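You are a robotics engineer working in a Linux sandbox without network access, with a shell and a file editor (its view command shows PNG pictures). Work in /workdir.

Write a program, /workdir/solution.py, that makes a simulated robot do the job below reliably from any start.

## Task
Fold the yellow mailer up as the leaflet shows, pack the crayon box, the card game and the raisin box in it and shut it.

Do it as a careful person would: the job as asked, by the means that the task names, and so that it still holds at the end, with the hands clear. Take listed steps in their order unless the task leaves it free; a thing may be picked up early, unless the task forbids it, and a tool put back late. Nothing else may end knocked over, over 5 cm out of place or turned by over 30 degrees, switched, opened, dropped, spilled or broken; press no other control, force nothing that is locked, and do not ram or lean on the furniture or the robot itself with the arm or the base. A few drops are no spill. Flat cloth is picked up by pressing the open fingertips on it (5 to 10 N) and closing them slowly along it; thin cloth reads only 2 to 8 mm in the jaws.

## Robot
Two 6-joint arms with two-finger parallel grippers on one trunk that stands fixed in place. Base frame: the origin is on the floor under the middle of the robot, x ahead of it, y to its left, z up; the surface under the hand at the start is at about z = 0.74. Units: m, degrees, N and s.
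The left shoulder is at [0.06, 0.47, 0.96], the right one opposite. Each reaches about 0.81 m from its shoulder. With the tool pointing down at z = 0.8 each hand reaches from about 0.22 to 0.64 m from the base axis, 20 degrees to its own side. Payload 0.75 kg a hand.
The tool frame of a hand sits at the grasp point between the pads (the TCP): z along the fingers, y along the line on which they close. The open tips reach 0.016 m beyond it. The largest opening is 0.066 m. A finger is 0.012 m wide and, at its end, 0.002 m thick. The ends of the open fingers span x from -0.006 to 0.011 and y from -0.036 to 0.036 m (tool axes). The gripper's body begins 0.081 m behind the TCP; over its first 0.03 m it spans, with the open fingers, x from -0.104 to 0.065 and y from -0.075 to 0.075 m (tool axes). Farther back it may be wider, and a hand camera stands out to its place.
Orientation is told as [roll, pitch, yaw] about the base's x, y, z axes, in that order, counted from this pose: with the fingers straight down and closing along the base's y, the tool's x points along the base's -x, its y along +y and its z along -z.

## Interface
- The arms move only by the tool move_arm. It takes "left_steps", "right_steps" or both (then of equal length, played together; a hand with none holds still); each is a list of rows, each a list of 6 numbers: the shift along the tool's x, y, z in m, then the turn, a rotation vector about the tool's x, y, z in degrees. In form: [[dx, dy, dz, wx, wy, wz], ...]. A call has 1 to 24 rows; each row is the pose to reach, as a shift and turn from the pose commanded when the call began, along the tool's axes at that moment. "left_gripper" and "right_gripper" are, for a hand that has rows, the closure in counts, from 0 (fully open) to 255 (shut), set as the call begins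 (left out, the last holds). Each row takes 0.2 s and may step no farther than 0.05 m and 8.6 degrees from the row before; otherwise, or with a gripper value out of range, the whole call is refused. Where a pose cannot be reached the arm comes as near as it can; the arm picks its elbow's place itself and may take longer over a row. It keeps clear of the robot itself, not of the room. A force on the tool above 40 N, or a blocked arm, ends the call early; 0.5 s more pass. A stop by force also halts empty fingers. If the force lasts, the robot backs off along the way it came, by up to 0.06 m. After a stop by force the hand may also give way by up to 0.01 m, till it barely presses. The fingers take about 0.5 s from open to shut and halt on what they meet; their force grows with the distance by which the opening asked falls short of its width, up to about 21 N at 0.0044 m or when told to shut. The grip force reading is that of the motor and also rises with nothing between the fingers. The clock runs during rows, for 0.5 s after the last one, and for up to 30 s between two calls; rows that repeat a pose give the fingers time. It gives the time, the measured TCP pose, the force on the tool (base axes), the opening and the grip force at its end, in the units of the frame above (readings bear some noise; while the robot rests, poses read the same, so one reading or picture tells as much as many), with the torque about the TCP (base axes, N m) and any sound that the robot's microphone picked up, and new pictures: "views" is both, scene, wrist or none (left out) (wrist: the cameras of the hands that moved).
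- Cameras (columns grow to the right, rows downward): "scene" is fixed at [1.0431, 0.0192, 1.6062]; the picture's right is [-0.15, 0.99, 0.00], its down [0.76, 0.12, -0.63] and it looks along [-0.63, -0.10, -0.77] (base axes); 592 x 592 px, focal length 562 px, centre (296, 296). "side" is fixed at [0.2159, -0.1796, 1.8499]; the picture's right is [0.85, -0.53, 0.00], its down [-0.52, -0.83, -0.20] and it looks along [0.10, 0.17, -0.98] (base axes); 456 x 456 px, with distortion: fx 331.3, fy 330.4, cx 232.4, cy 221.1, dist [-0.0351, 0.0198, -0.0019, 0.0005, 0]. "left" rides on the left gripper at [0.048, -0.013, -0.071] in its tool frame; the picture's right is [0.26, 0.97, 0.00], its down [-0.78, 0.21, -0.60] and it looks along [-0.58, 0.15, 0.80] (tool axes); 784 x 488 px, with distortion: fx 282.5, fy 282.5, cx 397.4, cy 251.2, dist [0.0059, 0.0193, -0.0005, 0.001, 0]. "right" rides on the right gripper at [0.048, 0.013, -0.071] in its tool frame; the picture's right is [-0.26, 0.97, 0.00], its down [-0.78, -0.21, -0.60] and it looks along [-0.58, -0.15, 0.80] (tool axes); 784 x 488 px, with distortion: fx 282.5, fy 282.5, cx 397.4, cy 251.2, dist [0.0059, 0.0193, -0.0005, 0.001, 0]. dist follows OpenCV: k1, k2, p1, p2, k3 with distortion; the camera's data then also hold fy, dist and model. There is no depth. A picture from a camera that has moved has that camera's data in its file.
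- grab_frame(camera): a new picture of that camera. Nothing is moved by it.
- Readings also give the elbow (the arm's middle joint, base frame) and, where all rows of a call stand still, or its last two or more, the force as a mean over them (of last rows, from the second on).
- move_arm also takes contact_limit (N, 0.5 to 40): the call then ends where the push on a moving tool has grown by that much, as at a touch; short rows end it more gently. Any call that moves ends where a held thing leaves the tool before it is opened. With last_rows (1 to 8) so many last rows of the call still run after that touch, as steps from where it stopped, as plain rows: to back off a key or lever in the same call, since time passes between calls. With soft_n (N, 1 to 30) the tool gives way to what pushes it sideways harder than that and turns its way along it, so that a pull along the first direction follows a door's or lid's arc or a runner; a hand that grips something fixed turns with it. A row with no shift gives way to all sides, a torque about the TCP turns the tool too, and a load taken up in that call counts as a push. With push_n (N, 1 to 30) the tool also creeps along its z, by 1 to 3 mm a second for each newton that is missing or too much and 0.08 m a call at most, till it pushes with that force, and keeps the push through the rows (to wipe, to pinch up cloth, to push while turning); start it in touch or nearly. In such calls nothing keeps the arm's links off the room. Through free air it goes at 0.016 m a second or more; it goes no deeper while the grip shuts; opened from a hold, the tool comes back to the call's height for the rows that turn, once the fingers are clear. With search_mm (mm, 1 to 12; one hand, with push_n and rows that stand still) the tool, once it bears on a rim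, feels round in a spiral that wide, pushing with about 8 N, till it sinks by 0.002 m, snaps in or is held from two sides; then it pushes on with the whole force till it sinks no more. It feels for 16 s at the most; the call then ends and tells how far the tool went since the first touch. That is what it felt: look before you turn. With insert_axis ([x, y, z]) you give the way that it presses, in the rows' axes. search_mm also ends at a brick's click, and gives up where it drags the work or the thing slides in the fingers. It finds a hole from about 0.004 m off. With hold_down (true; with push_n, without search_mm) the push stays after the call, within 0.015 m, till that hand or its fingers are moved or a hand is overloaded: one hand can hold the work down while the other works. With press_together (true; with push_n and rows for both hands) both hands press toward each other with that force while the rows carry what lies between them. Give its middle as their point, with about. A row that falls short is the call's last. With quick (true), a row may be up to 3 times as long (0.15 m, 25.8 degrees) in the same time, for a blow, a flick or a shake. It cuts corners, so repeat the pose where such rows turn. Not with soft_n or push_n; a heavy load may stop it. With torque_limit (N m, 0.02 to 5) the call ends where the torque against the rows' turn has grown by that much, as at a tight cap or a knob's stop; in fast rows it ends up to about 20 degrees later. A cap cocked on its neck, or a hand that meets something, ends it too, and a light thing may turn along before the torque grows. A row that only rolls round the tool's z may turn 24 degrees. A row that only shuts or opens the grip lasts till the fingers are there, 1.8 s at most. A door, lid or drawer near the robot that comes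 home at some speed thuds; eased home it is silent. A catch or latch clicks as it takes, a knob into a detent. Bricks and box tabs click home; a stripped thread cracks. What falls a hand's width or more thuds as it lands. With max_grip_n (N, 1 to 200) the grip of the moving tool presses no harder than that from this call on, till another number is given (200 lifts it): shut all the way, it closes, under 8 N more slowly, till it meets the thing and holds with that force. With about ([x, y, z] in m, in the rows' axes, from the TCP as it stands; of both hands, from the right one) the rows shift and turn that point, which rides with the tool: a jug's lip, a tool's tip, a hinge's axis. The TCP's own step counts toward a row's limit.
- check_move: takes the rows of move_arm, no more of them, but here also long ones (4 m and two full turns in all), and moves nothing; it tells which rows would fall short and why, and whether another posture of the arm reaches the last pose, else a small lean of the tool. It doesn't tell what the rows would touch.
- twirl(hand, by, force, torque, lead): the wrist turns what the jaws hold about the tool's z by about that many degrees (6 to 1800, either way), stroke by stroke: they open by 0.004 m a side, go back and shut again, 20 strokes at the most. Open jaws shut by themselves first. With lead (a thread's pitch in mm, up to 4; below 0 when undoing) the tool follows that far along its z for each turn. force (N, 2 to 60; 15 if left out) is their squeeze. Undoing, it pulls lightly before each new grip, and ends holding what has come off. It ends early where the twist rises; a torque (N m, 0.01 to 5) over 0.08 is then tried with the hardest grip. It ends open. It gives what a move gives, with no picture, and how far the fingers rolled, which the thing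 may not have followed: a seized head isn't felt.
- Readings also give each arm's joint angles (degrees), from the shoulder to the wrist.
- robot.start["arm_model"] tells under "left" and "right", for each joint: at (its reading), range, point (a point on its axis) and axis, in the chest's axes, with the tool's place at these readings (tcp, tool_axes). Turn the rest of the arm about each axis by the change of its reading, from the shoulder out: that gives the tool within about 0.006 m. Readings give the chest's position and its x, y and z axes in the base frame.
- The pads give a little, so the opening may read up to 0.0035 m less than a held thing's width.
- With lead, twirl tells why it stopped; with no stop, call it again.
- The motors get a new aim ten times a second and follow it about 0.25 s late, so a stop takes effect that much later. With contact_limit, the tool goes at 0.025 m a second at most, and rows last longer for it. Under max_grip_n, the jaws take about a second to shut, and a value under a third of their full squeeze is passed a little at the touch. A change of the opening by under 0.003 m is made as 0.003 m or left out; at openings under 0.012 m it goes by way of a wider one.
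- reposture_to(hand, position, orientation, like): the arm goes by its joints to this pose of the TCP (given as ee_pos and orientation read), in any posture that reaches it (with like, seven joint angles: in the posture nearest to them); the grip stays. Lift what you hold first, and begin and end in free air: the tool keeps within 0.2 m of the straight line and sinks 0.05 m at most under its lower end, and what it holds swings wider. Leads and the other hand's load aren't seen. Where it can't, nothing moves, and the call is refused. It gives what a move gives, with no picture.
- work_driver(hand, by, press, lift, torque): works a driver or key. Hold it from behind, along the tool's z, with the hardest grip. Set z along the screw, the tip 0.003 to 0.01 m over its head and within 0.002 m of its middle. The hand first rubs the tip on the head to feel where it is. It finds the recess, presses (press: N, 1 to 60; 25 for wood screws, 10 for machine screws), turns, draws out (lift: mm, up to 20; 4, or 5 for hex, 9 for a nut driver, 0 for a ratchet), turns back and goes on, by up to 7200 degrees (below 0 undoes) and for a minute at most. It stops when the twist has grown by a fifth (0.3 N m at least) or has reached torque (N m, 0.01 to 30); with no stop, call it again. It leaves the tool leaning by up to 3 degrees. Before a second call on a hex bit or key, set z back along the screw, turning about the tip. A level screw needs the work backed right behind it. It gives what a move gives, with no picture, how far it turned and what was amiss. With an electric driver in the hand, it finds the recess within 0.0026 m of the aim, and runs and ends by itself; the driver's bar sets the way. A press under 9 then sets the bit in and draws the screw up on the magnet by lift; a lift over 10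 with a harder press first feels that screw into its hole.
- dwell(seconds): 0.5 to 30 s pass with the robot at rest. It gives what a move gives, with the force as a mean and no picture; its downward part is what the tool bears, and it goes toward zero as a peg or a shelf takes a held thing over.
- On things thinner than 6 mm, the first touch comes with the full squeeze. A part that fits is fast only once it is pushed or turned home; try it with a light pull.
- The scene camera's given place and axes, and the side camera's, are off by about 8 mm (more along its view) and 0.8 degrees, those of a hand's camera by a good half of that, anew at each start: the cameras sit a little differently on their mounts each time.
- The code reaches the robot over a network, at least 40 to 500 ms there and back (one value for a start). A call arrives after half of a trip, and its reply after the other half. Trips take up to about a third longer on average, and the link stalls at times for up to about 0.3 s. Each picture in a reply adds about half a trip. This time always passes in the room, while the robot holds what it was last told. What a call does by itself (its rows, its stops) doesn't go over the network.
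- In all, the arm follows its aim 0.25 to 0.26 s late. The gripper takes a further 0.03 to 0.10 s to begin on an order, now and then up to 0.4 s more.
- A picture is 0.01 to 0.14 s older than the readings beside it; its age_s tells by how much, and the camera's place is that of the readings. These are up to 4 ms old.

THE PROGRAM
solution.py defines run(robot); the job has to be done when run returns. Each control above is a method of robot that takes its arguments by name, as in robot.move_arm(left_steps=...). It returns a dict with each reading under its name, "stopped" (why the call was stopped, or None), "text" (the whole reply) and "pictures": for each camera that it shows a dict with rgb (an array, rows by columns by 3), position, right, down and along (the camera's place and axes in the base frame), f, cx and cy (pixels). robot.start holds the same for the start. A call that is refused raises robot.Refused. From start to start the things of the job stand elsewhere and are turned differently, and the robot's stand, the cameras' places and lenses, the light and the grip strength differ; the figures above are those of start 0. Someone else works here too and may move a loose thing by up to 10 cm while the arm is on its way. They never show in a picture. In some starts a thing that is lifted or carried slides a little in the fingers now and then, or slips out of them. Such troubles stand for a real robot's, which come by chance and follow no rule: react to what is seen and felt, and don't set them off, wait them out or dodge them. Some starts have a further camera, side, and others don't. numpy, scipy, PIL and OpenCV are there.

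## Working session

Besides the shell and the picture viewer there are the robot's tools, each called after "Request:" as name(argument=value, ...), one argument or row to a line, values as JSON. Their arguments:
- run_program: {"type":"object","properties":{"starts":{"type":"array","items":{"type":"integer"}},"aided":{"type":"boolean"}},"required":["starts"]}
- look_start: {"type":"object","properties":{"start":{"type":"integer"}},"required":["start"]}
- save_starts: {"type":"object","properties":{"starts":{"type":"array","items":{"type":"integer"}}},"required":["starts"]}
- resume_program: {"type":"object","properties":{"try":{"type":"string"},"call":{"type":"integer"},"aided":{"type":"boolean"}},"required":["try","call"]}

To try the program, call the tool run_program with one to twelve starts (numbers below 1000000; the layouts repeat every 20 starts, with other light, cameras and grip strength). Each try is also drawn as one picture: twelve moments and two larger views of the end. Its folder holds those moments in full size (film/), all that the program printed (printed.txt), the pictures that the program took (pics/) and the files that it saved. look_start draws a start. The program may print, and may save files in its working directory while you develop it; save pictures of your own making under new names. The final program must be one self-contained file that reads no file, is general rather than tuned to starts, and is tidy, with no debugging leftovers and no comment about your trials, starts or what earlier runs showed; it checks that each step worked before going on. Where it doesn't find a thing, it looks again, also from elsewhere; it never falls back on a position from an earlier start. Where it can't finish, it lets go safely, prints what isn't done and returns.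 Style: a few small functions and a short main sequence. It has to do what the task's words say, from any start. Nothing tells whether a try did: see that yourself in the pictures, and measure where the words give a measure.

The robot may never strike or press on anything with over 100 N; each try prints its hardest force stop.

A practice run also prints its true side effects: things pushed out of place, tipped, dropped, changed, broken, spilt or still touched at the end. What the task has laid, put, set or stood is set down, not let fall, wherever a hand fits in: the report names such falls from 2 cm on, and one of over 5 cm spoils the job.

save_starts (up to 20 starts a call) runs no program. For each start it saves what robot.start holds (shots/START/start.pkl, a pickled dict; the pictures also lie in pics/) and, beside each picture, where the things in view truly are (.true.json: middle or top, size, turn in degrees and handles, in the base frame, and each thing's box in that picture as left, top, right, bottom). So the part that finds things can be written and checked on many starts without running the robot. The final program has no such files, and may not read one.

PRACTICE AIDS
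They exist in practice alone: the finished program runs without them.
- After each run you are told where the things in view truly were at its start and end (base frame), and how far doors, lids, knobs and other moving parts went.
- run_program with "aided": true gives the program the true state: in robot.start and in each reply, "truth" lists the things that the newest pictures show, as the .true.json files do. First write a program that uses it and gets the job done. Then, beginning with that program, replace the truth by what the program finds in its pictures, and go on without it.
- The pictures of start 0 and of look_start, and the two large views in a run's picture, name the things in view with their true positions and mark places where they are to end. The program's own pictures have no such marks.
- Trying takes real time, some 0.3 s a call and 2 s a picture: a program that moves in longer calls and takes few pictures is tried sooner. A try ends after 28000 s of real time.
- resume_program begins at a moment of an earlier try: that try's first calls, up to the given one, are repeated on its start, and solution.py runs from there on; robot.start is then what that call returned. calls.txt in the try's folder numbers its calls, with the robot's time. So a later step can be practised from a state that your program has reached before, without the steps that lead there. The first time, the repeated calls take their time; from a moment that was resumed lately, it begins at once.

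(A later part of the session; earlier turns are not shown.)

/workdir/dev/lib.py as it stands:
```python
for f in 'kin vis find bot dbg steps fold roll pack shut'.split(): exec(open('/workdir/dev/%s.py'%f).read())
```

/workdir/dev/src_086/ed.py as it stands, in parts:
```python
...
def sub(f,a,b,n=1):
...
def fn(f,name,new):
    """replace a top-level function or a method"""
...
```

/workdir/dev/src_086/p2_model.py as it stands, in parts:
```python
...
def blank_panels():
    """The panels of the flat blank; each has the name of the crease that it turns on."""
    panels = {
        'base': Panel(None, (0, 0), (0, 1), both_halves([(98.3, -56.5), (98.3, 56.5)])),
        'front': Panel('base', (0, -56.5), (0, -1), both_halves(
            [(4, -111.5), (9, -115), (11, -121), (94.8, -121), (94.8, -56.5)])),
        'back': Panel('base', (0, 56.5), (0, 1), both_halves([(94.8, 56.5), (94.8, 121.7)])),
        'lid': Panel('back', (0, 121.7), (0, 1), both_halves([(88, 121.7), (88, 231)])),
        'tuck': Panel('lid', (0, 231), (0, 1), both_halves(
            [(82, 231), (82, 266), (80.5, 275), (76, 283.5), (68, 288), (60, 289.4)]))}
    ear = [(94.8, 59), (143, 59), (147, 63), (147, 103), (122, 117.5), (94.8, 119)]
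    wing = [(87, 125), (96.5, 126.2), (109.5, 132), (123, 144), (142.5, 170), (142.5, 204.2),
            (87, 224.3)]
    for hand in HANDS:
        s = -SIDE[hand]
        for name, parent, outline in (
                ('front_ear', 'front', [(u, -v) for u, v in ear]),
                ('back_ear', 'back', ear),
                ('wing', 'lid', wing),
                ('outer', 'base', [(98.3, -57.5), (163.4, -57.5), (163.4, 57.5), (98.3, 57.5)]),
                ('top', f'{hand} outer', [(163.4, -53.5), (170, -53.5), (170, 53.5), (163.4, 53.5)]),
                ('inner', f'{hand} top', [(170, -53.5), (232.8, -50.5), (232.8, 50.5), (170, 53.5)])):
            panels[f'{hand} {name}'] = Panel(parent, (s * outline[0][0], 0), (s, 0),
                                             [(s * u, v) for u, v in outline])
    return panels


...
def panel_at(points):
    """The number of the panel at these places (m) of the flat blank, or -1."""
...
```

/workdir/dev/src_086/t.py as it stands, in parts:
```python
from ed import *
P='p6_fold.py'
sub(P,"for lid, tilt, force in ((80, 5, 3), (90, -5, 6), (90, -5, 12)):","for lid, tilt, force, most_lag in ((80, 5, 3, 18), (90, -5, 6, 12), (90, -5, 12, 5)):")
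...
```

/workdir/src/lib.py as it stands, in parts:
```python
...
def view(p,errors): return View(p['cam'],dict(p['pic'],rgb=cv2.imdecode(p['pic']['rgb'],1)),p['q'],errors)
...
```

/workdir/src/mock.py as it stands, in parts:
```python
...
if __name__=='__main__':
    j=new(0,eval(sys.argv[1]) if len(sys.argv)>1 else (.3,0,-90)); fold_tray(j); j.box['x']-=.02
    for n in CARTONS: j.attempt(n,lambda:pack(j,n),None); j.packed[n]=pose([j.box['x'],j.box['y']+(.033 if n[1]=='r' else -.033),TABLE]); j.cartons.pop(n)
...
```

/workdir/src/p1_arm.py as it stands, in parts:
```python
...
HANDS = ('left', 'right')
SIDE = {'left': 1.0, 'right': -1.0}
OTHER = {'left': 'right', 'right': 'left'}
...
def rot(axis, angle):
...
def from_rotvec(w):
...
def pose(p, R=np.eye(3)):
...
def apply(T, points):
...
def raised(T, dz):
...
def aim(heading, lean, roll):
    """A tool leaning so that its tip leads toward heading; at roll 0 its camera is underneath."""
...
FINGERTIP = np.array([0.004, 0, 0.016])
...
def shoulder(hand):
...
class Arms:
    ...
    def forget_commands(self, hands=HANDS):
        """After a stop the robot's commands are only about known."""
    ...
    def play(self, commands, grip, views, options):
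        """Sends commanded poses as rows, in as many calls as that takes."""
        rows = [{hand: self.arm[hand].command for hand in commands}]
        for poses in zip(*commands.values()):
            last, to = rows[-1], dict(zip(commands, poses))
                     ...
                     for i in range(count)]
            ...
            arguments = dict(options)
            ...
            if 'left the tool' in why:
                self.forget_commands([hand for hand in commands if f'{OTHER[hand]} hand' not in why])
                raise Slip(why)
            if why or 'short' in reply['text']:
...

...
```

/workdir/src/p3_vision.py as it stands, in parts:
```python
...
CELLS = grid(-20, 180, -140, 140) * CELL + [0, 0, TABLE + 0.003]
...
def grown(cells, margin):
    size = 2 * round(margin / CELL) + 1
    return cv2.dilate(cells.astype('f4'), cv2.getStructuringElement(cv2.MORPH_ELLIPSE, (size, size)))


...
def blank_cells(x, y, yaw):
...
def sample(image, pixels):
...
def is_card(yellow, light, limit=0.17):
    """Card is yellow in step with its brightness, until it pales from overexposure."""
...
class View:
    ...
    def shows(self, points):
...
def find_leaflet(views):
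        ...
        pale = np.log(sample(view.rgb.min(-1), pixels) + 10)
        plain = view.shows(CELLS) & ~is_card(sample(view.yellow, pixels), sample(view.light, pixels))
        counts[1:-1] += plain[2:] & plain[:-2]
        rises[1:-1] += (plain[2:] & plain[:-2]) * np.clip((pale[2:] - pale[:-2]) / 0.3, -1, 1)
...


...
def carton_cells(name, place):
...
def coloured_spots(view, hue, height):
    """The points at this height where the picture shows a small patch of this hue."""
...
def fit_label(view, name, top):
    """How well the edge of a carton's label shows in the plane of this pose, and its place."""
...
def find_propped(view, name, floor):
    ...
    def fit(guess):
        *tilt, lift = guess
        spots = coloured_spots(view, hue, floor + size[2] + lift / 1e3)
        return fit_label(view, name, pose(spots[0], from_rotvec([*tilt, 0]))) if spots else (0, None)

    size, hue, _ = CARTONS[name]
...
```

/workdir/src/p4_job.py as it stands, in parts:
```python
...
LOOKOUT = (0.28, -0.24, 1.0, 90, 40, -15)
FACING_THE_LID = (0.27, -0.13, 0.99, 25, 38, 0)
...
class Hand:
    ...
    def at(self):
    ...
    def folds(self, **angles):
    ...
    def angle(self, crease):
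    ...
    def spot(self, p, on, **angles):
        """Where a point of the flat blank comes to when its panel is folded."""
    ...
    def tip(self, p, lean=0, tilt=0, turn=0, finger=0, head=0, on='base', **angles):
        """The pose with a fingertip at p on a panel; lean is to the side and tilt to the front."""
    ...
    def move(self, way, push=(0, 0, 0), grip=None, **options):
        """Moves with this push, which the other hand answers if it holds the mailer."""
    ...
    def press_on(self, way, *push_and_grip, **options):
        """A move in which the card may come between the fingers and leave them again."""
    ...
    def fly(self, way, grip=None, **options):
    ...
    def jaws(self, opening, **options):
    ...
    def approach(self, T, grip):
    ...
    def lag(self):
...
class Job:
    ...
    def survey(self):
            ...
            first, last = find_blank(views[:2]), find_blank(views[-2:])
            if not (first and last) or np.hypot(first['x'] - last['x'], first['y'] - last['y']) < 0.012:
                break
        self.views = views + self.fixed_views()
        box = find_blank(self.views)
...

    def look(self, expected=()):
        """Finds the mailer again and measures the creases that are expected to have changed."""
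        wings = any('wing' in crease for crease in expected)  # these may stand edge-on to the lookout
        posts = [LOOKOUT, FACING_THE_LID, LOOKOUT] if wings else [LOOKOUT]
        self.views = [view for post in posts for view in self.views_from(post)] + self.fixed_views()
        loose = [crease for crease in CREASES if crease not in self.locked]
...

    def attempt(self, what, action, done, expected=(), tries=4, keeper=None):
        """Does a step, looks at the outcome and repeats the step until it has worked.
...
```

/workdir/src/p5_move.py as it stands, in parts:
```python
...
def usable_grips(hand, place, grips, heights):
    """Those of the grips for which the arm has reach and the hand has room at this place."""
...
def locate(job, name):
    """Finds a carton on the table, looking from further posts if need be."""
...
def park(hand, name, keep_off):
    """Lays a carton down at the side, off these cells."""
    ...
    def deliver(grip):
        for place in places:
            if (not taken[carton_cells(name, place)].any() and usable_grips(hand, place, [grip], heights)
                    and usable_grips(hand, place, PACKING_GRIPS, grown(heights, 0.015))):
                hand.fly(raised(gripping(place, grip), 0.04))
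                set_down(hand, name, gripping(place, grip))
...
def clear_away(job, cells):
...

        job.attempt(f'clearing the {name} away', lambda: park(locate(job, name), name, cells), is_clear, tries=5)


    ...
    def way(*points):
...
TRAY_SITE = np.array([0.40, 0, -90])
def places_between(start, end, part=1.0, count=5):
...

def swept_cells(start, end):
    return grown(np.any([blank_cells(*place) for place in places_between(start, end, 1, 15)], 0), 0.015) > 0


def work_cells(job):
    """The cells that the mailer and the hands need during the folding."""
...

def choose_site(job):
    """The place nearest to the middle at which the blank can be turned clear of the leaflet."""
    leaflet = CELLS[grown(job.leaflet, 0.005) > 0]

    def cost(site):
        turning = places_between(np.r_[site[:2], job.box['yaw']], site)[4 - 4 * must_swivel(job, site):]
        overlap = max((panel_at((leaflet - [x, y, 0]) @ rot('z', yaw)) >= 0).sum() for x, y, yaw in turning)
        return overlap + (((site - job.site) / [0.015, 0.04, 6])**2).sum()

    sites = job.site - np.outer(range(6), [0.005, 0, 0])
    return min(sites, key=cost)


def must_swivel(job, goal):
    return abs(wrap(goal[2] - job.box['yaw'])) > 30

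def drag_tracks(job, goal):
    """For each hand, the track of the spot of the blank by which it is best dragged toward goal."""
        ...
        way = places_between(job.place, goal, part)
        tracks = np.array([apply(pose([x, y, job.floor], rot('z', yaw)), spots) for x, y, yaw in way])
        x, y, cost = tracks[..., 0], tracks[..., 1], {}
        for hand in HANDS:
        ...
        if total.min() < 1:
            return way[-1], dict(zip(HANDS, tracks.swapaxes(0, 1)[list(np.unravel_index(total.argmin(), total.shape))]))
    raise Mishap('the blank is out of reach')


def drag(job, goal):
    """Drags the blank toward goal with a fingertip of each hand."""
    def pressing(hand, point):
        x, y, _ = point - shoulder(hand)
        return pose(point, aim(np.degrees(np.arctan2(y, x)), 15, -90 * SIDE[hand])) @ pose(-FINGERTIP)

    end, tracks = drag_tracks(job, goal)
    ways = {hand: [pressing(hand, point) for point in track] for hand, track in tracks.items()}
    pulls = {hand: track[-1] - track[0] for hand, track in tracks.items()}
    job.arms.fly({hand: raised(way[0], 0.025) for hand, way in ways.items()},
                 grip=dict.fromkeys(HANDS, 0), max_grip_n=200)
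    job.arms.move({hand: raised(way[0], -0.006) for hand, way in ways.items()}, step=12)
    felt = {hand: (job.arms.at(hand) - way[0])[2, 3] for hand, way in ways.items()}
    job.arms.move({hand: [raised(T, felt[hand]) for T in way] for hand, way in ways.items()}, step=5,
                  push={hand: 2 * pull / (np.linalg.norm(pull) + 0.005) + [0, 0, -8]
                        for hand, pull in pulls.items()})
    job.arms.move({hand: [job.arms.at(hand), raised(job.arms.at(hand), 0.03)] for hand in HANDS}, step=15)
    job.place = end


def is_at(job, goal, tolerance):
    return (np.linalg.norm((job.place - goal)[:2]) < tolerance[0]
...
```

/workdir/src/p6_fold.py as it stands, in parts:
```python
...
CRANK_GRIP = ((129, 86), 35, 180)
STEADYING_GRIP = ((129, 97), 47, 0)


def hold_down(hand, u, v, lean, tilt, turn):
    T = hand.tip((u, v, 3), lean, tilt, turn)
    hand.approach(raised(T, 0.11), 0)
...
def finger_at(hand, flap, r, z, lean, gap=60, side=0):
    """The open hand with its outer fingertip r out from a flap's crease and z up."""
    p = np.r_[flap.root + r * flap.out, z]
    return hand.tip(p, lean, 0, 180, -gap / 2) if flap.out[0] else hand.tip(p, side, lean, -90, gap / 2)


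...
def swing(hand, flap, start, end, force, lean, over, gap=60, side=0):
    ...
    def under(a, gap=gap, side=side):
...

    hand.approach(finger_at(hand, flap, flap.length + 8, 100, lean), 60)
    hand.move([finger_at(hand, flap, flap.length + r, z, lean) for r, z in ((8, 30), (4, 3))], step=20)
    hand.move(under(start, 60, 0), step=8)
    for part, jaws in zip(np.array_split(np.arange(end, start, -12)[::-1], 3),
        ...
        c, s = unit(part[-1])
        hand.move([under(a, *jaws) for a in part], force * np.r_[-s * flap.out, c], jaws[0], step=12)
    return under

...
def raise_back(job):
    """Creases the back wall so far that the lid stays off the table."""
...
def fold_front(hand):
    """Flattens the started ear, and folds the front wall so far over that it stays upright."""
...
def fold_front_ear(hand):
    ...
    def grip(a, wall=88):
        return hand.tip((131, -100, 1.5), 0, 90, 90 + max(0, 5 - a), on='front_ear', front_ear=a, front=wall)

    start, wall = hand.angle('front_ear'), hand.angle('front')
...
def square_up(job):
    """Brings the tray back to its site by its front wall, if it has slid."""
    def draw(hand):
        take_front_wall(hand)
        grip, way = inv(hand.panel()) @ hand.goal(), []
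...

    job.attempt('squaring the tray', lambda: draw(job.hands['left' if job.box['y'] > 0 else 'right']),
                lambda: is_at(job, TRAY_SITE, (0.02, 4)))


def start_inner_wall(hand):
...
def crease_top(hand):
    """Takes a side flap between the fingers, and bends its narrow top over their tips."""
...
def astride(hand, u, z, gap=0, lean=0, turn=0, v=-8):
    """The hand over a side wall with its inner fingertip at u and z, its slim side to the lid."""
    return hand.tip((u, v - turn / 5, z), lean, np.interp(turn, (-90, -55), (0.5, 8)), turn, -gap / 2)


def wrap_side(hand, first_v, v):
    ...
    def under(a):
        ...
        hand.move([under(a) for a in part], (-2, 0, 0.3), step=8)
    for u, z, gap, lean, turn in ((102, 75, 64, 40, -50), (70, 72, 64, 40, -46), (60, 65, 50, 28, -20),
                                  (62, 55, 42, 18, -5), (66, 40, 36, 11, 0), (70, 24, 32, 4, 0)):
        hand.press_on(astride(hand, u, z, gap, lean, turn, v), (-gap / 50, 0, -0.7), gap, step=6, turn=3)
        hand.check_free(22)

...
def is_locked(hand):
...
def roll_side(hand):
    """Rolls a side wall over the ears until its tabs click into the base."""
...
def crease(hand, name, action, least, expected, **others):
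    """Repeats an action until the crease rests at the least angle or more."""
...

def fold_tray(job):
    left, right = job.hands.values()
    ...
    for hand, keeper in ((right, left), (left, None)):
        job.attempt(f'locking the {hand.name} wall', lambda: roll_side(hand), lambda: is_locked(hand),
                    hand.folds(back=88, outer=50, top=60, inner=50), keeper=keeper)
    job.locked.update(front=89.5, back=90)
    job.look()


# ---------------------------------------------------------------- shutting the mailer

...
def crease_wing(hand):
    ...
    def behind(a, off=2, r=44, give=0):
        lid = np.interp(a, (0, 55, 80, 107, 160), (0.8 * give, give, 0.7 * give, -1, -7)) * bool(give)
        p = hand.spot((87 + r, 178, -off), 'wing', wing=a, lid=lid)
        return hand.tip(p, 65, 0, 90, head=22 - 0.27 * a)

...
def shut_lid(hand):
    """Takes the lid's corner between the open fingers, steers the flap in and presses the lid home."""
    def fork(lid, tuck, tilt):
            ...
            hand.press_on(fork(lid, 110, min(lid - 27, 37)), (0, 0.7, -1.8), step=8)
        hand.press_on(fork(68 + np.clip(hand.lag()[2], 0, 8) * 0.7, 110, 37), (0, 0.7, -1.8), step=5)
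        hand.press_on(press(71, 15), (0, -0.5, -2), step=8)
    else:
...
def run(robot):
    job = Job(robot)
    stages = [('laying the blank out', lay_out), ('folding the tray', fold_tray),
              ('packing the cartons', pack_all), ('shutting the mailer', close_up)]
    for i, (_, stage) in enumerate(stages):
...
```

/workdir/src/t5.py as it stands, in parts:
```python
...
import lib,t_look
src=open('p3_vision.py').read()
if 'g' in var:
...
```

```bash
cd /workdir/src; python - <<'EOF'
from ed import *
sub('p1_arm.py',"""                self.forget_commands([hand for hand in commands if f'{OTHER[hand]} hand' not in why])
""","""                emptied = [hand for hand in commands if f'{OTHER[hand]} hand' not in why]
                self.forget_commands(emptied)
""")
sub('p2_model.py',"""                ('outer', 'base', [(98.3, -57.5), (163.4, -57.5), (163.4, 57.5), (98.3, 57.5)]),
                ('top', f'{hand} outer', [(163.4, -53.5), (170, -53.5), (170, 53.5), (163.4, 53.5)]),
                ('inner', f'{hand} top', [(170, -53.5), (232.8, -50.5), (232.8, 50.5), (170, 53.5)])):
""","""                ('outer', 'base', outer),
                ('top', f'{hand} outer', top),
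                ('inner', f'{hand} top', inner)):
""")
sub('p2_model.py',"""            (87, 224.3)]
""","""            (87, 224.3)]
    outer = [(98.3, -57.5), (163.4, -57.5), (163.4, 57.5), (98.3, 57.5)]
    top = [(163.4, -53.5), (170, -53.5), (170, 53.5), (163.4, 53.5)]
    inner = [(170, -53.5), (232.8, -50.5), (232.8, 50.5), (170, 53.5)]
""")
sub('p3_vision.py',"""    return cv2.dilate(cells.astype('f4'), cv2.getStructuringElement(cv2.MORPH_ELLIPSE, (size, size)))
""","""    disc = cv2.getStructuringElement(cv2.MORPH_ELLIPSE, (size, size))
    return cv2.dilate(cells.astype('f4'), disc)
""")
sub('p3_vision.py',"""        plain = view.shows(CELLS) & ~is_card(sample(view.yellow, pixels), sample(view.light, pixels))
""","""        card = is_card(sample(view.yellow, pixels), sample(view.light, pixels))
        plain = view.shows(CELLS) & ~card
""")
sub('p3_vision.py',"""        spots = coloured_spots(view, hue, floor + size[2] + lift / 1e3)
        return fit_label(view, name, pose(spots[0], from_rotvec([*tilt, 0]))) if spots else (0, None)
""","""        for spot in coloured_spots(view, hue, floor + size[2] + lift / 1e3):
            return fit_label(view, name, pose(spot, from_rotvec([*tilt, 0])))
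        return 0, None
""")
sub('p4_job.py',"""            if not (first and last) or np.hypot(first['x'] - last['x'], first['y'] - last['y']) < 0.012:
                break
""","""            moved = first and last and np.hypot(*(first[k] - last[k] for k in 'xy')) >= 0.012
            if not moved:
                break
""")
sub('p4_job.py',"""        wings = any('wing' in crease for crease in expected)  # these may stand edge-on to the lookout
        posts = [LOOKOUT, FACING_THE_LID, LOOKOUT] if wings else [LOOKOUT]
""","""        posts = [LOOKOUT]
        if any('wing' in crease for crease in expected):  # a wing may stand edge-on to the lookout
            posts += [FACING_THE_LID, LOOKOUT]
""")
sub('p4_job.py',"tries=4, keeper","tries=5, keeper")
sub('p5_move.py',"""            if (not taken[carton_cells(name, place)].any() and usable_grips(hand, place, [grip], heights)
""","""            if (not taken[carton_cells(name, place)].any()
                    and usable_grips(hand, place, [grip], heights)
""")
sub('p5_move.py',"""lambda: park(locate(job, name), name, cells), is_clear, tries=5)""","""lambda: park(locate(job, name), name, cells),
                    is_clear, tries=7)""")
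fn('p5_move.py','swept_cells','''
def swept_cells(start, end):
    blanks = [blank_cells(*place) for place in places_between(start, end, 1, 15)]
    return grown(np.any(blanks, 0), 0.015) > 0
''')
fn('p5_move.py','choose_site','''
def choose_site(job):
    """The place nearest to the middle at which the blank can be turned clear of the leaflet."""
    leaflet = CELLS[grown(job.leaflet, 0.005) > 0]

    def overlap(x, y, yaw):
        return (panel_at((leaflet - [x, y, 0]) @ rot('z', yaw)) >= 0).sum()

    def cost(site):
        turning = places_between(np.r_[site[:2], job.box['yaw']], site)
        worst = max(overlap(*place) for place in (turning if must_swivel(job, site) else [site]))
        return worst + ((site[0] - job.site[0]) / 0.015)**2

    return min(job.site - np.outer(range(6), [0.005, 0, 0]), key=cost)
''')
sub('p5_move.py',"""        tracks = np.array([apply(pose([x, y, job.floor], rot('z', yaw)), spots) for x, y, yaw in way])
""","""        tracks = np.array([spots @ rot('z', yaw).T + [x, y, job.floor] for x, y, yaw in way])
""")
sub('p5_move.py',"""            return way[-1], dict(zip(HANDS, tracks.swapaxes(0, 1)[list(np.unravel_index(total.argmin(), total.shape))]))
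""","""            best = np.unravel_index(total.argmin(), total.shape)
            return way[-1], {hand: tracks[:, i] for hand, i in zip(HANDS, best)}
""")
fn('p5_move.py','drag','''
def drag(job, goal):
    """Drags the blank toward goal with a fingertip of each hand."""
    def pressing(hand, point):
        x, y, _ = point - shoulder(hand)
        heading = np.degrees(np.arctan2(y, x))
        return pose(point, aim(heading, 15, -90 * SIDE[hand])) @ pose(-FINGERTIP)

    arms, (end, tracks) = job.arms, drag_tracks(job, goal)
    ways = {hand: [pressing(hand, point) for point in track] for hand, track in tracks.items()}
    pulls = {hand: track[-1] - track[0] for hand, track in tracks.items()}
    arms.fly({hand: raised(way[0], 0.025) for hand, way in ways.items()},
             grip=dict.fromkeys(HANDS, 0), max_grip_n=200)
    arms.move({hand: raised(way[0], -0.006) for hand, way in ways.items()}, step=12)
    felt = {hand: (arms.at(hand) - way[0])[2, 3] for hand, way in ways.items()}
    arms.move({hand: [raised(T, felt[hand]) for T in way] for hand, way in ways.items()}, step=5,
              push={hand: 2 * pull / (np.linalg.norm(pull) + 0.005) + [0, 0, -8]
                    for hand, pull in pulls.items()})
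    arms.move({hand: [arms.at(hand), raised(arms.at(hand), 0.03)] for hand in HANDS}, step=15)
    job.place = end
''')
sub('p6_fold.py',"""    return hand.tip(p, lean, 0, 180, -gap / 2) if flap.out[0] else hand.tip(p, side, lean, -90, gap / 2)
""","""    if flap.out[0]:
        return hand.tip(p, lean, 0, 180, -gap / 2)
    return hand.tip(p, side, lean, -90, gap / 2)
""")
sub('p6_fold.py',"""    hand.approach(finger_at(hand, flap, flap.length + 8, 100, lean), 60)
    hand.move([finger_at(hand, flap, flap.length + r, z, lean) for r, z in ((8, 30), (4, 3))], step=20)
""","""    way = [finger_at(hand, flap, flap.length + r, z, lean) for r, z in ((8, 100), (8, 30), (4, 3))]
    hand.approach(way[0], 60)
    hand.move(way[1:], step=20)
""")
sub('p6_fold.py',"""        hand.move([under(a, *jaws) for a in part], force * np.r_[-s * flap.out, c], jaws[0], step=12)
""","""        push = force * np.r_[-s * flap.out, c]
        hand.move([under(a, *jaws) for a in part], push, jaws[0], step=12)
""")
sub('p6_fold.py',"""        return hand.tip((131, -100, 1.5), 0, 90, 90 + max(0, 5 - a), on='front_ear', front_ear=a, front=wall)
""","""        turn = 90 + max(0, 5 - a)
        return hand.tip((131, -100, 1.5), 0, 90, turn, on='front_ear', front_ear=a, front=wall)
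""")
sub('p6_fold.py',"""    def draw(hand):
        take""","""    def draw():
        hand = job.hands['left' if job.box['y'] > 0 else 'right']
        take""")
sub('p6_fold.py',"""    job.attempt('squaring the tray', lambda: draw(job.hands['left' if job.box['y'] > 0 else 'right']),
                lambda: is_at(job, TRAY_SITE, (0.02, 4)))
""","""    job.attempt('squaring the tray', draw, lambda: is_at(job, TRAY_SITE, (0.02, 4)))
""")
sub('p6_fold.py',"""    return hand.tip((u, v - turn / 5, z), lean, np.interp(turn, (-90, -55), (0.5, 8)), turn, -gap / 2)
""","""    tilt = np.interp(turn, (-90, -55), (0.5, 8))
    return hand.tip((u, v - turn / 5, z), lean, tilt, turn, -gap / 2)
""")
sub('p6_fold.py',"""    for u, z, gap, lean, turn in ((102, 75, 64, 40, -50), (70, 72, 64, 40, -46), (60, 65, 50, 28, -20),
                                  (62, 55, 42, 18, -5), (66, 40, 36, 11, 0), (70, 24, 32, 4, 0)):
        hand.press_on(astride(hand, u, z, gap, lean, turn, v), (-gap / 50, 0, -0.7), gap, step=6, turn=3)
""","""    for u, z, gap, lean, turn in WRAPPING:
        T = astride(hand, u, z, gap, lean, turn, v)
        hand.press_on(T, (-gap / 50, 0, -0.7), gap, step=6, turn=3)
""")
sub('p6_fold.py',"""STEADYING_GRIP = ((129, 97), 47, 0)
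""","""STEADYING_GRIP = ((129, 97), 47, 0)
# The way over a side wall: u and z of the inner fingertip, the opening, the lean and the turn.
WRAPPING = ((102, 75, 64, 40, -50), (70, 72, 64, 40, -46), (60, 65, 50, 28, -20),
            (62, 55, 42, 18, -5), (66, 40, 36, 11, 0), (70, 24, 32, 4, 0))
""")
sub('p6_fold.py',"""        job.attempt(f'locking the {hand.name} wall', lambda: roll_side(hand), lambda: is_locked(hand),
                    hand.folds(back=88, outer=50, top=60, inner=50), keeper=keeper)
""","""        job.attempt(f'locking the {hand.name} wall', lambda: roll_side(hand),
                    lambda: is_locked(hand), hand.folds(back=88, outer=50, top=60, inner=50),
                    keeper=keeper)
""")
sub('p6_fold.py',"""        lid = np.interp(a, (0, 55, 80, 107, 160), (0.8 * give, give, 0.7 * give, -1, -7)) * bool(give)
        p = hand.spot((87 + r, 178, -off), 'wing', wing=a, lid=lid)
""","""        lid = np.interp(a, (0, 55, 80, 107, 160), (0.8 * give, give, 0.7 * give, -1, -7))
        p = hand.spot((87 + r, 178, -off), 'wing', wing=a, lid=lid if give else 0)
""")
sub('p6_fold.py','''"""Takes the lid's corner between the open fingers, steers the flap in and presses the lid home."""''','''"""Takes the lid's corner between the open fingers, steers its flap in and presses it home."""''')
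sub('p6_fold.py',"""        hand.press_on(fork(68 + np.clip(hand.lag()[2], 0, 8) * 0.7, 110, 37), (0, 0.7, -1.8), step=5)
""","""        lid = 68 + np.clip(hand.lag()[2], 0, 8) * 0.7
        hand.press_on(fork(lid, 110, 37), (0, 0.7, -1.8), step=5)
""")
# split the long folding sequence
s=open('p6_fold.py').read()
a=s.index('def fold_tray(job):'); b=s.index('# ---------------------------------------------------------------- shutting')
s=s[:a]+'''def fold_back_wall(job):
    for hand in job.hands.values():
        crease(hand, 'back_ear', start_back_ear, 10, 21)
        crease(hand, 'back_ear', fold_back_ear, 80, 89)
    job.attempt('raising the back', lambda: raise_back(job), lambda: job.box['back'] >= 30,
                {'back': 43, 'lid': 0, 'left back_ear': 88, 'right back_ear': 88})


def fold_front_wall(job):
    left, right = job.hands.values()
    crease(right, 'front_ear', start_front_ear, 10, 20)
    crease(right, 'front', loosen_front, 2.5, 5, front_ear=20)
    crease(left, 'front', start_front, 12, 20)
    job.attempt('folding the front', lambda: fold_front(right), lambda: job.box['front'] >= 82,
                {'front': 87, 'left front_ear': -15, 'right front_ear': -15})


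def fold_side_walls(job):
    def bent(least):
        return lambda: hand.angle('top') + hand.angle('inner') >= least

    left, right = job.hands.values()
    for hand in (right, left):
        square_up(job)
        crease(hand, 'front_ear', fold_front_ear, 82, 90)
        job.attempt(f'starting the {hand.name} wall', lambda: start_inner_wall(hand), bent(15),
                    hand.folds(inner=26))
    for hand in (right, left):
        square_up(job)
        job.attempt(f'creasing the {hand.name} wall', lambda: crease_top(hand), bent(50),
                    hand.folds(outer=19, top=62, inner=10))
    for hand, keeper in ((right, left), (left, None)):
        job.attempt(f'locking the {hand.name} wall', lambda: roll_side(hand),
                    lambda: is_locked(hand), hand.folds(back=88, outer=50, top=60, inner=50),
                    keeper=keeper)
    job.locked.update(front=89.5, back=90)
    job.look()


'''+s[b:]
s=s.replace("""('folding the tray', fold_tray),
              ('packing""","""('folding the back wall', fold_back_wall),
              ('folding the front wall', fold_front_wall), ('folding the sides', fold_side_walls),
              ('packing""")
open('p6_fold.py','w').write(s)
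sub('mock.py','fold_tray(j)','fold_back_wall(j); fold_front_wall(j); fold_side_walls(j)')
EOF
awk 'length>100{print FILENAME":"FNR": "$0}' p?_*.py; timeout 550 python mocklay.py 2>&1 | cut -c1-170 | tr '\n' ';'; python mock.py | cut -c1-100 | tail -4; ./mk dbg
```

```text
0 [0.3, 0.0, -90.0] cray blan;1 [0.3, 0.0, -90.0] blan cray;2 [0.3, 0.0, -90.0] blan rais;3 [0.3, 0.0, -90.0] blan cray card rais;4 [0.3, 0.0, -90.0] blan;5 [0.28, 0.0, -90.0] blan;6 [0.3, 0.0, -90.0] cray blan;7 [0.3, 0.0, -90.0] blan card;8 [0.3, 0.0, -90.0] blan cray;9 [0.3, 0.0, -90.0] card rais blan;10 [0.3, 0.0, -90.0] blan cray card;11 [0.3, 0.0, -90.0] blan;12 [0.3, 0.0, -90.0] card blan blan;13 [0.3, 0.0, -90.0] blan cray rais blan blan blan;14 [0.3, 0.0, -90.0] cray blan;15 [0.3, 0.0, -90.0] card blan rais;16 [0.3, 0.0, -90.0] blan blan blan blan;17 [0.3, 0.0, -90.0] card blan rais;18 [0.3, 0.0, -90.0] blan blan;19 [0.3, 0.0, -90.0] card blan rais;card game | set_down<deliver<carry: r.cam~lid=7
raisin box | set_down<deliver<carry: r.cam~lid=7
shutting the lid | press_on<shut_lid<_attempt: l.cam~tuck=2 l.rail~tuck=1 l.jump=-36 l.rail~LW=1
[546, 1537.8]
```

```bash
cd /workdir; rm -rf dev/src_088; cp -r src dev/src_088; df -h /workdir | tail -1
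```

```text
/dev/vda        252G  4.2G   77G   6% /
```

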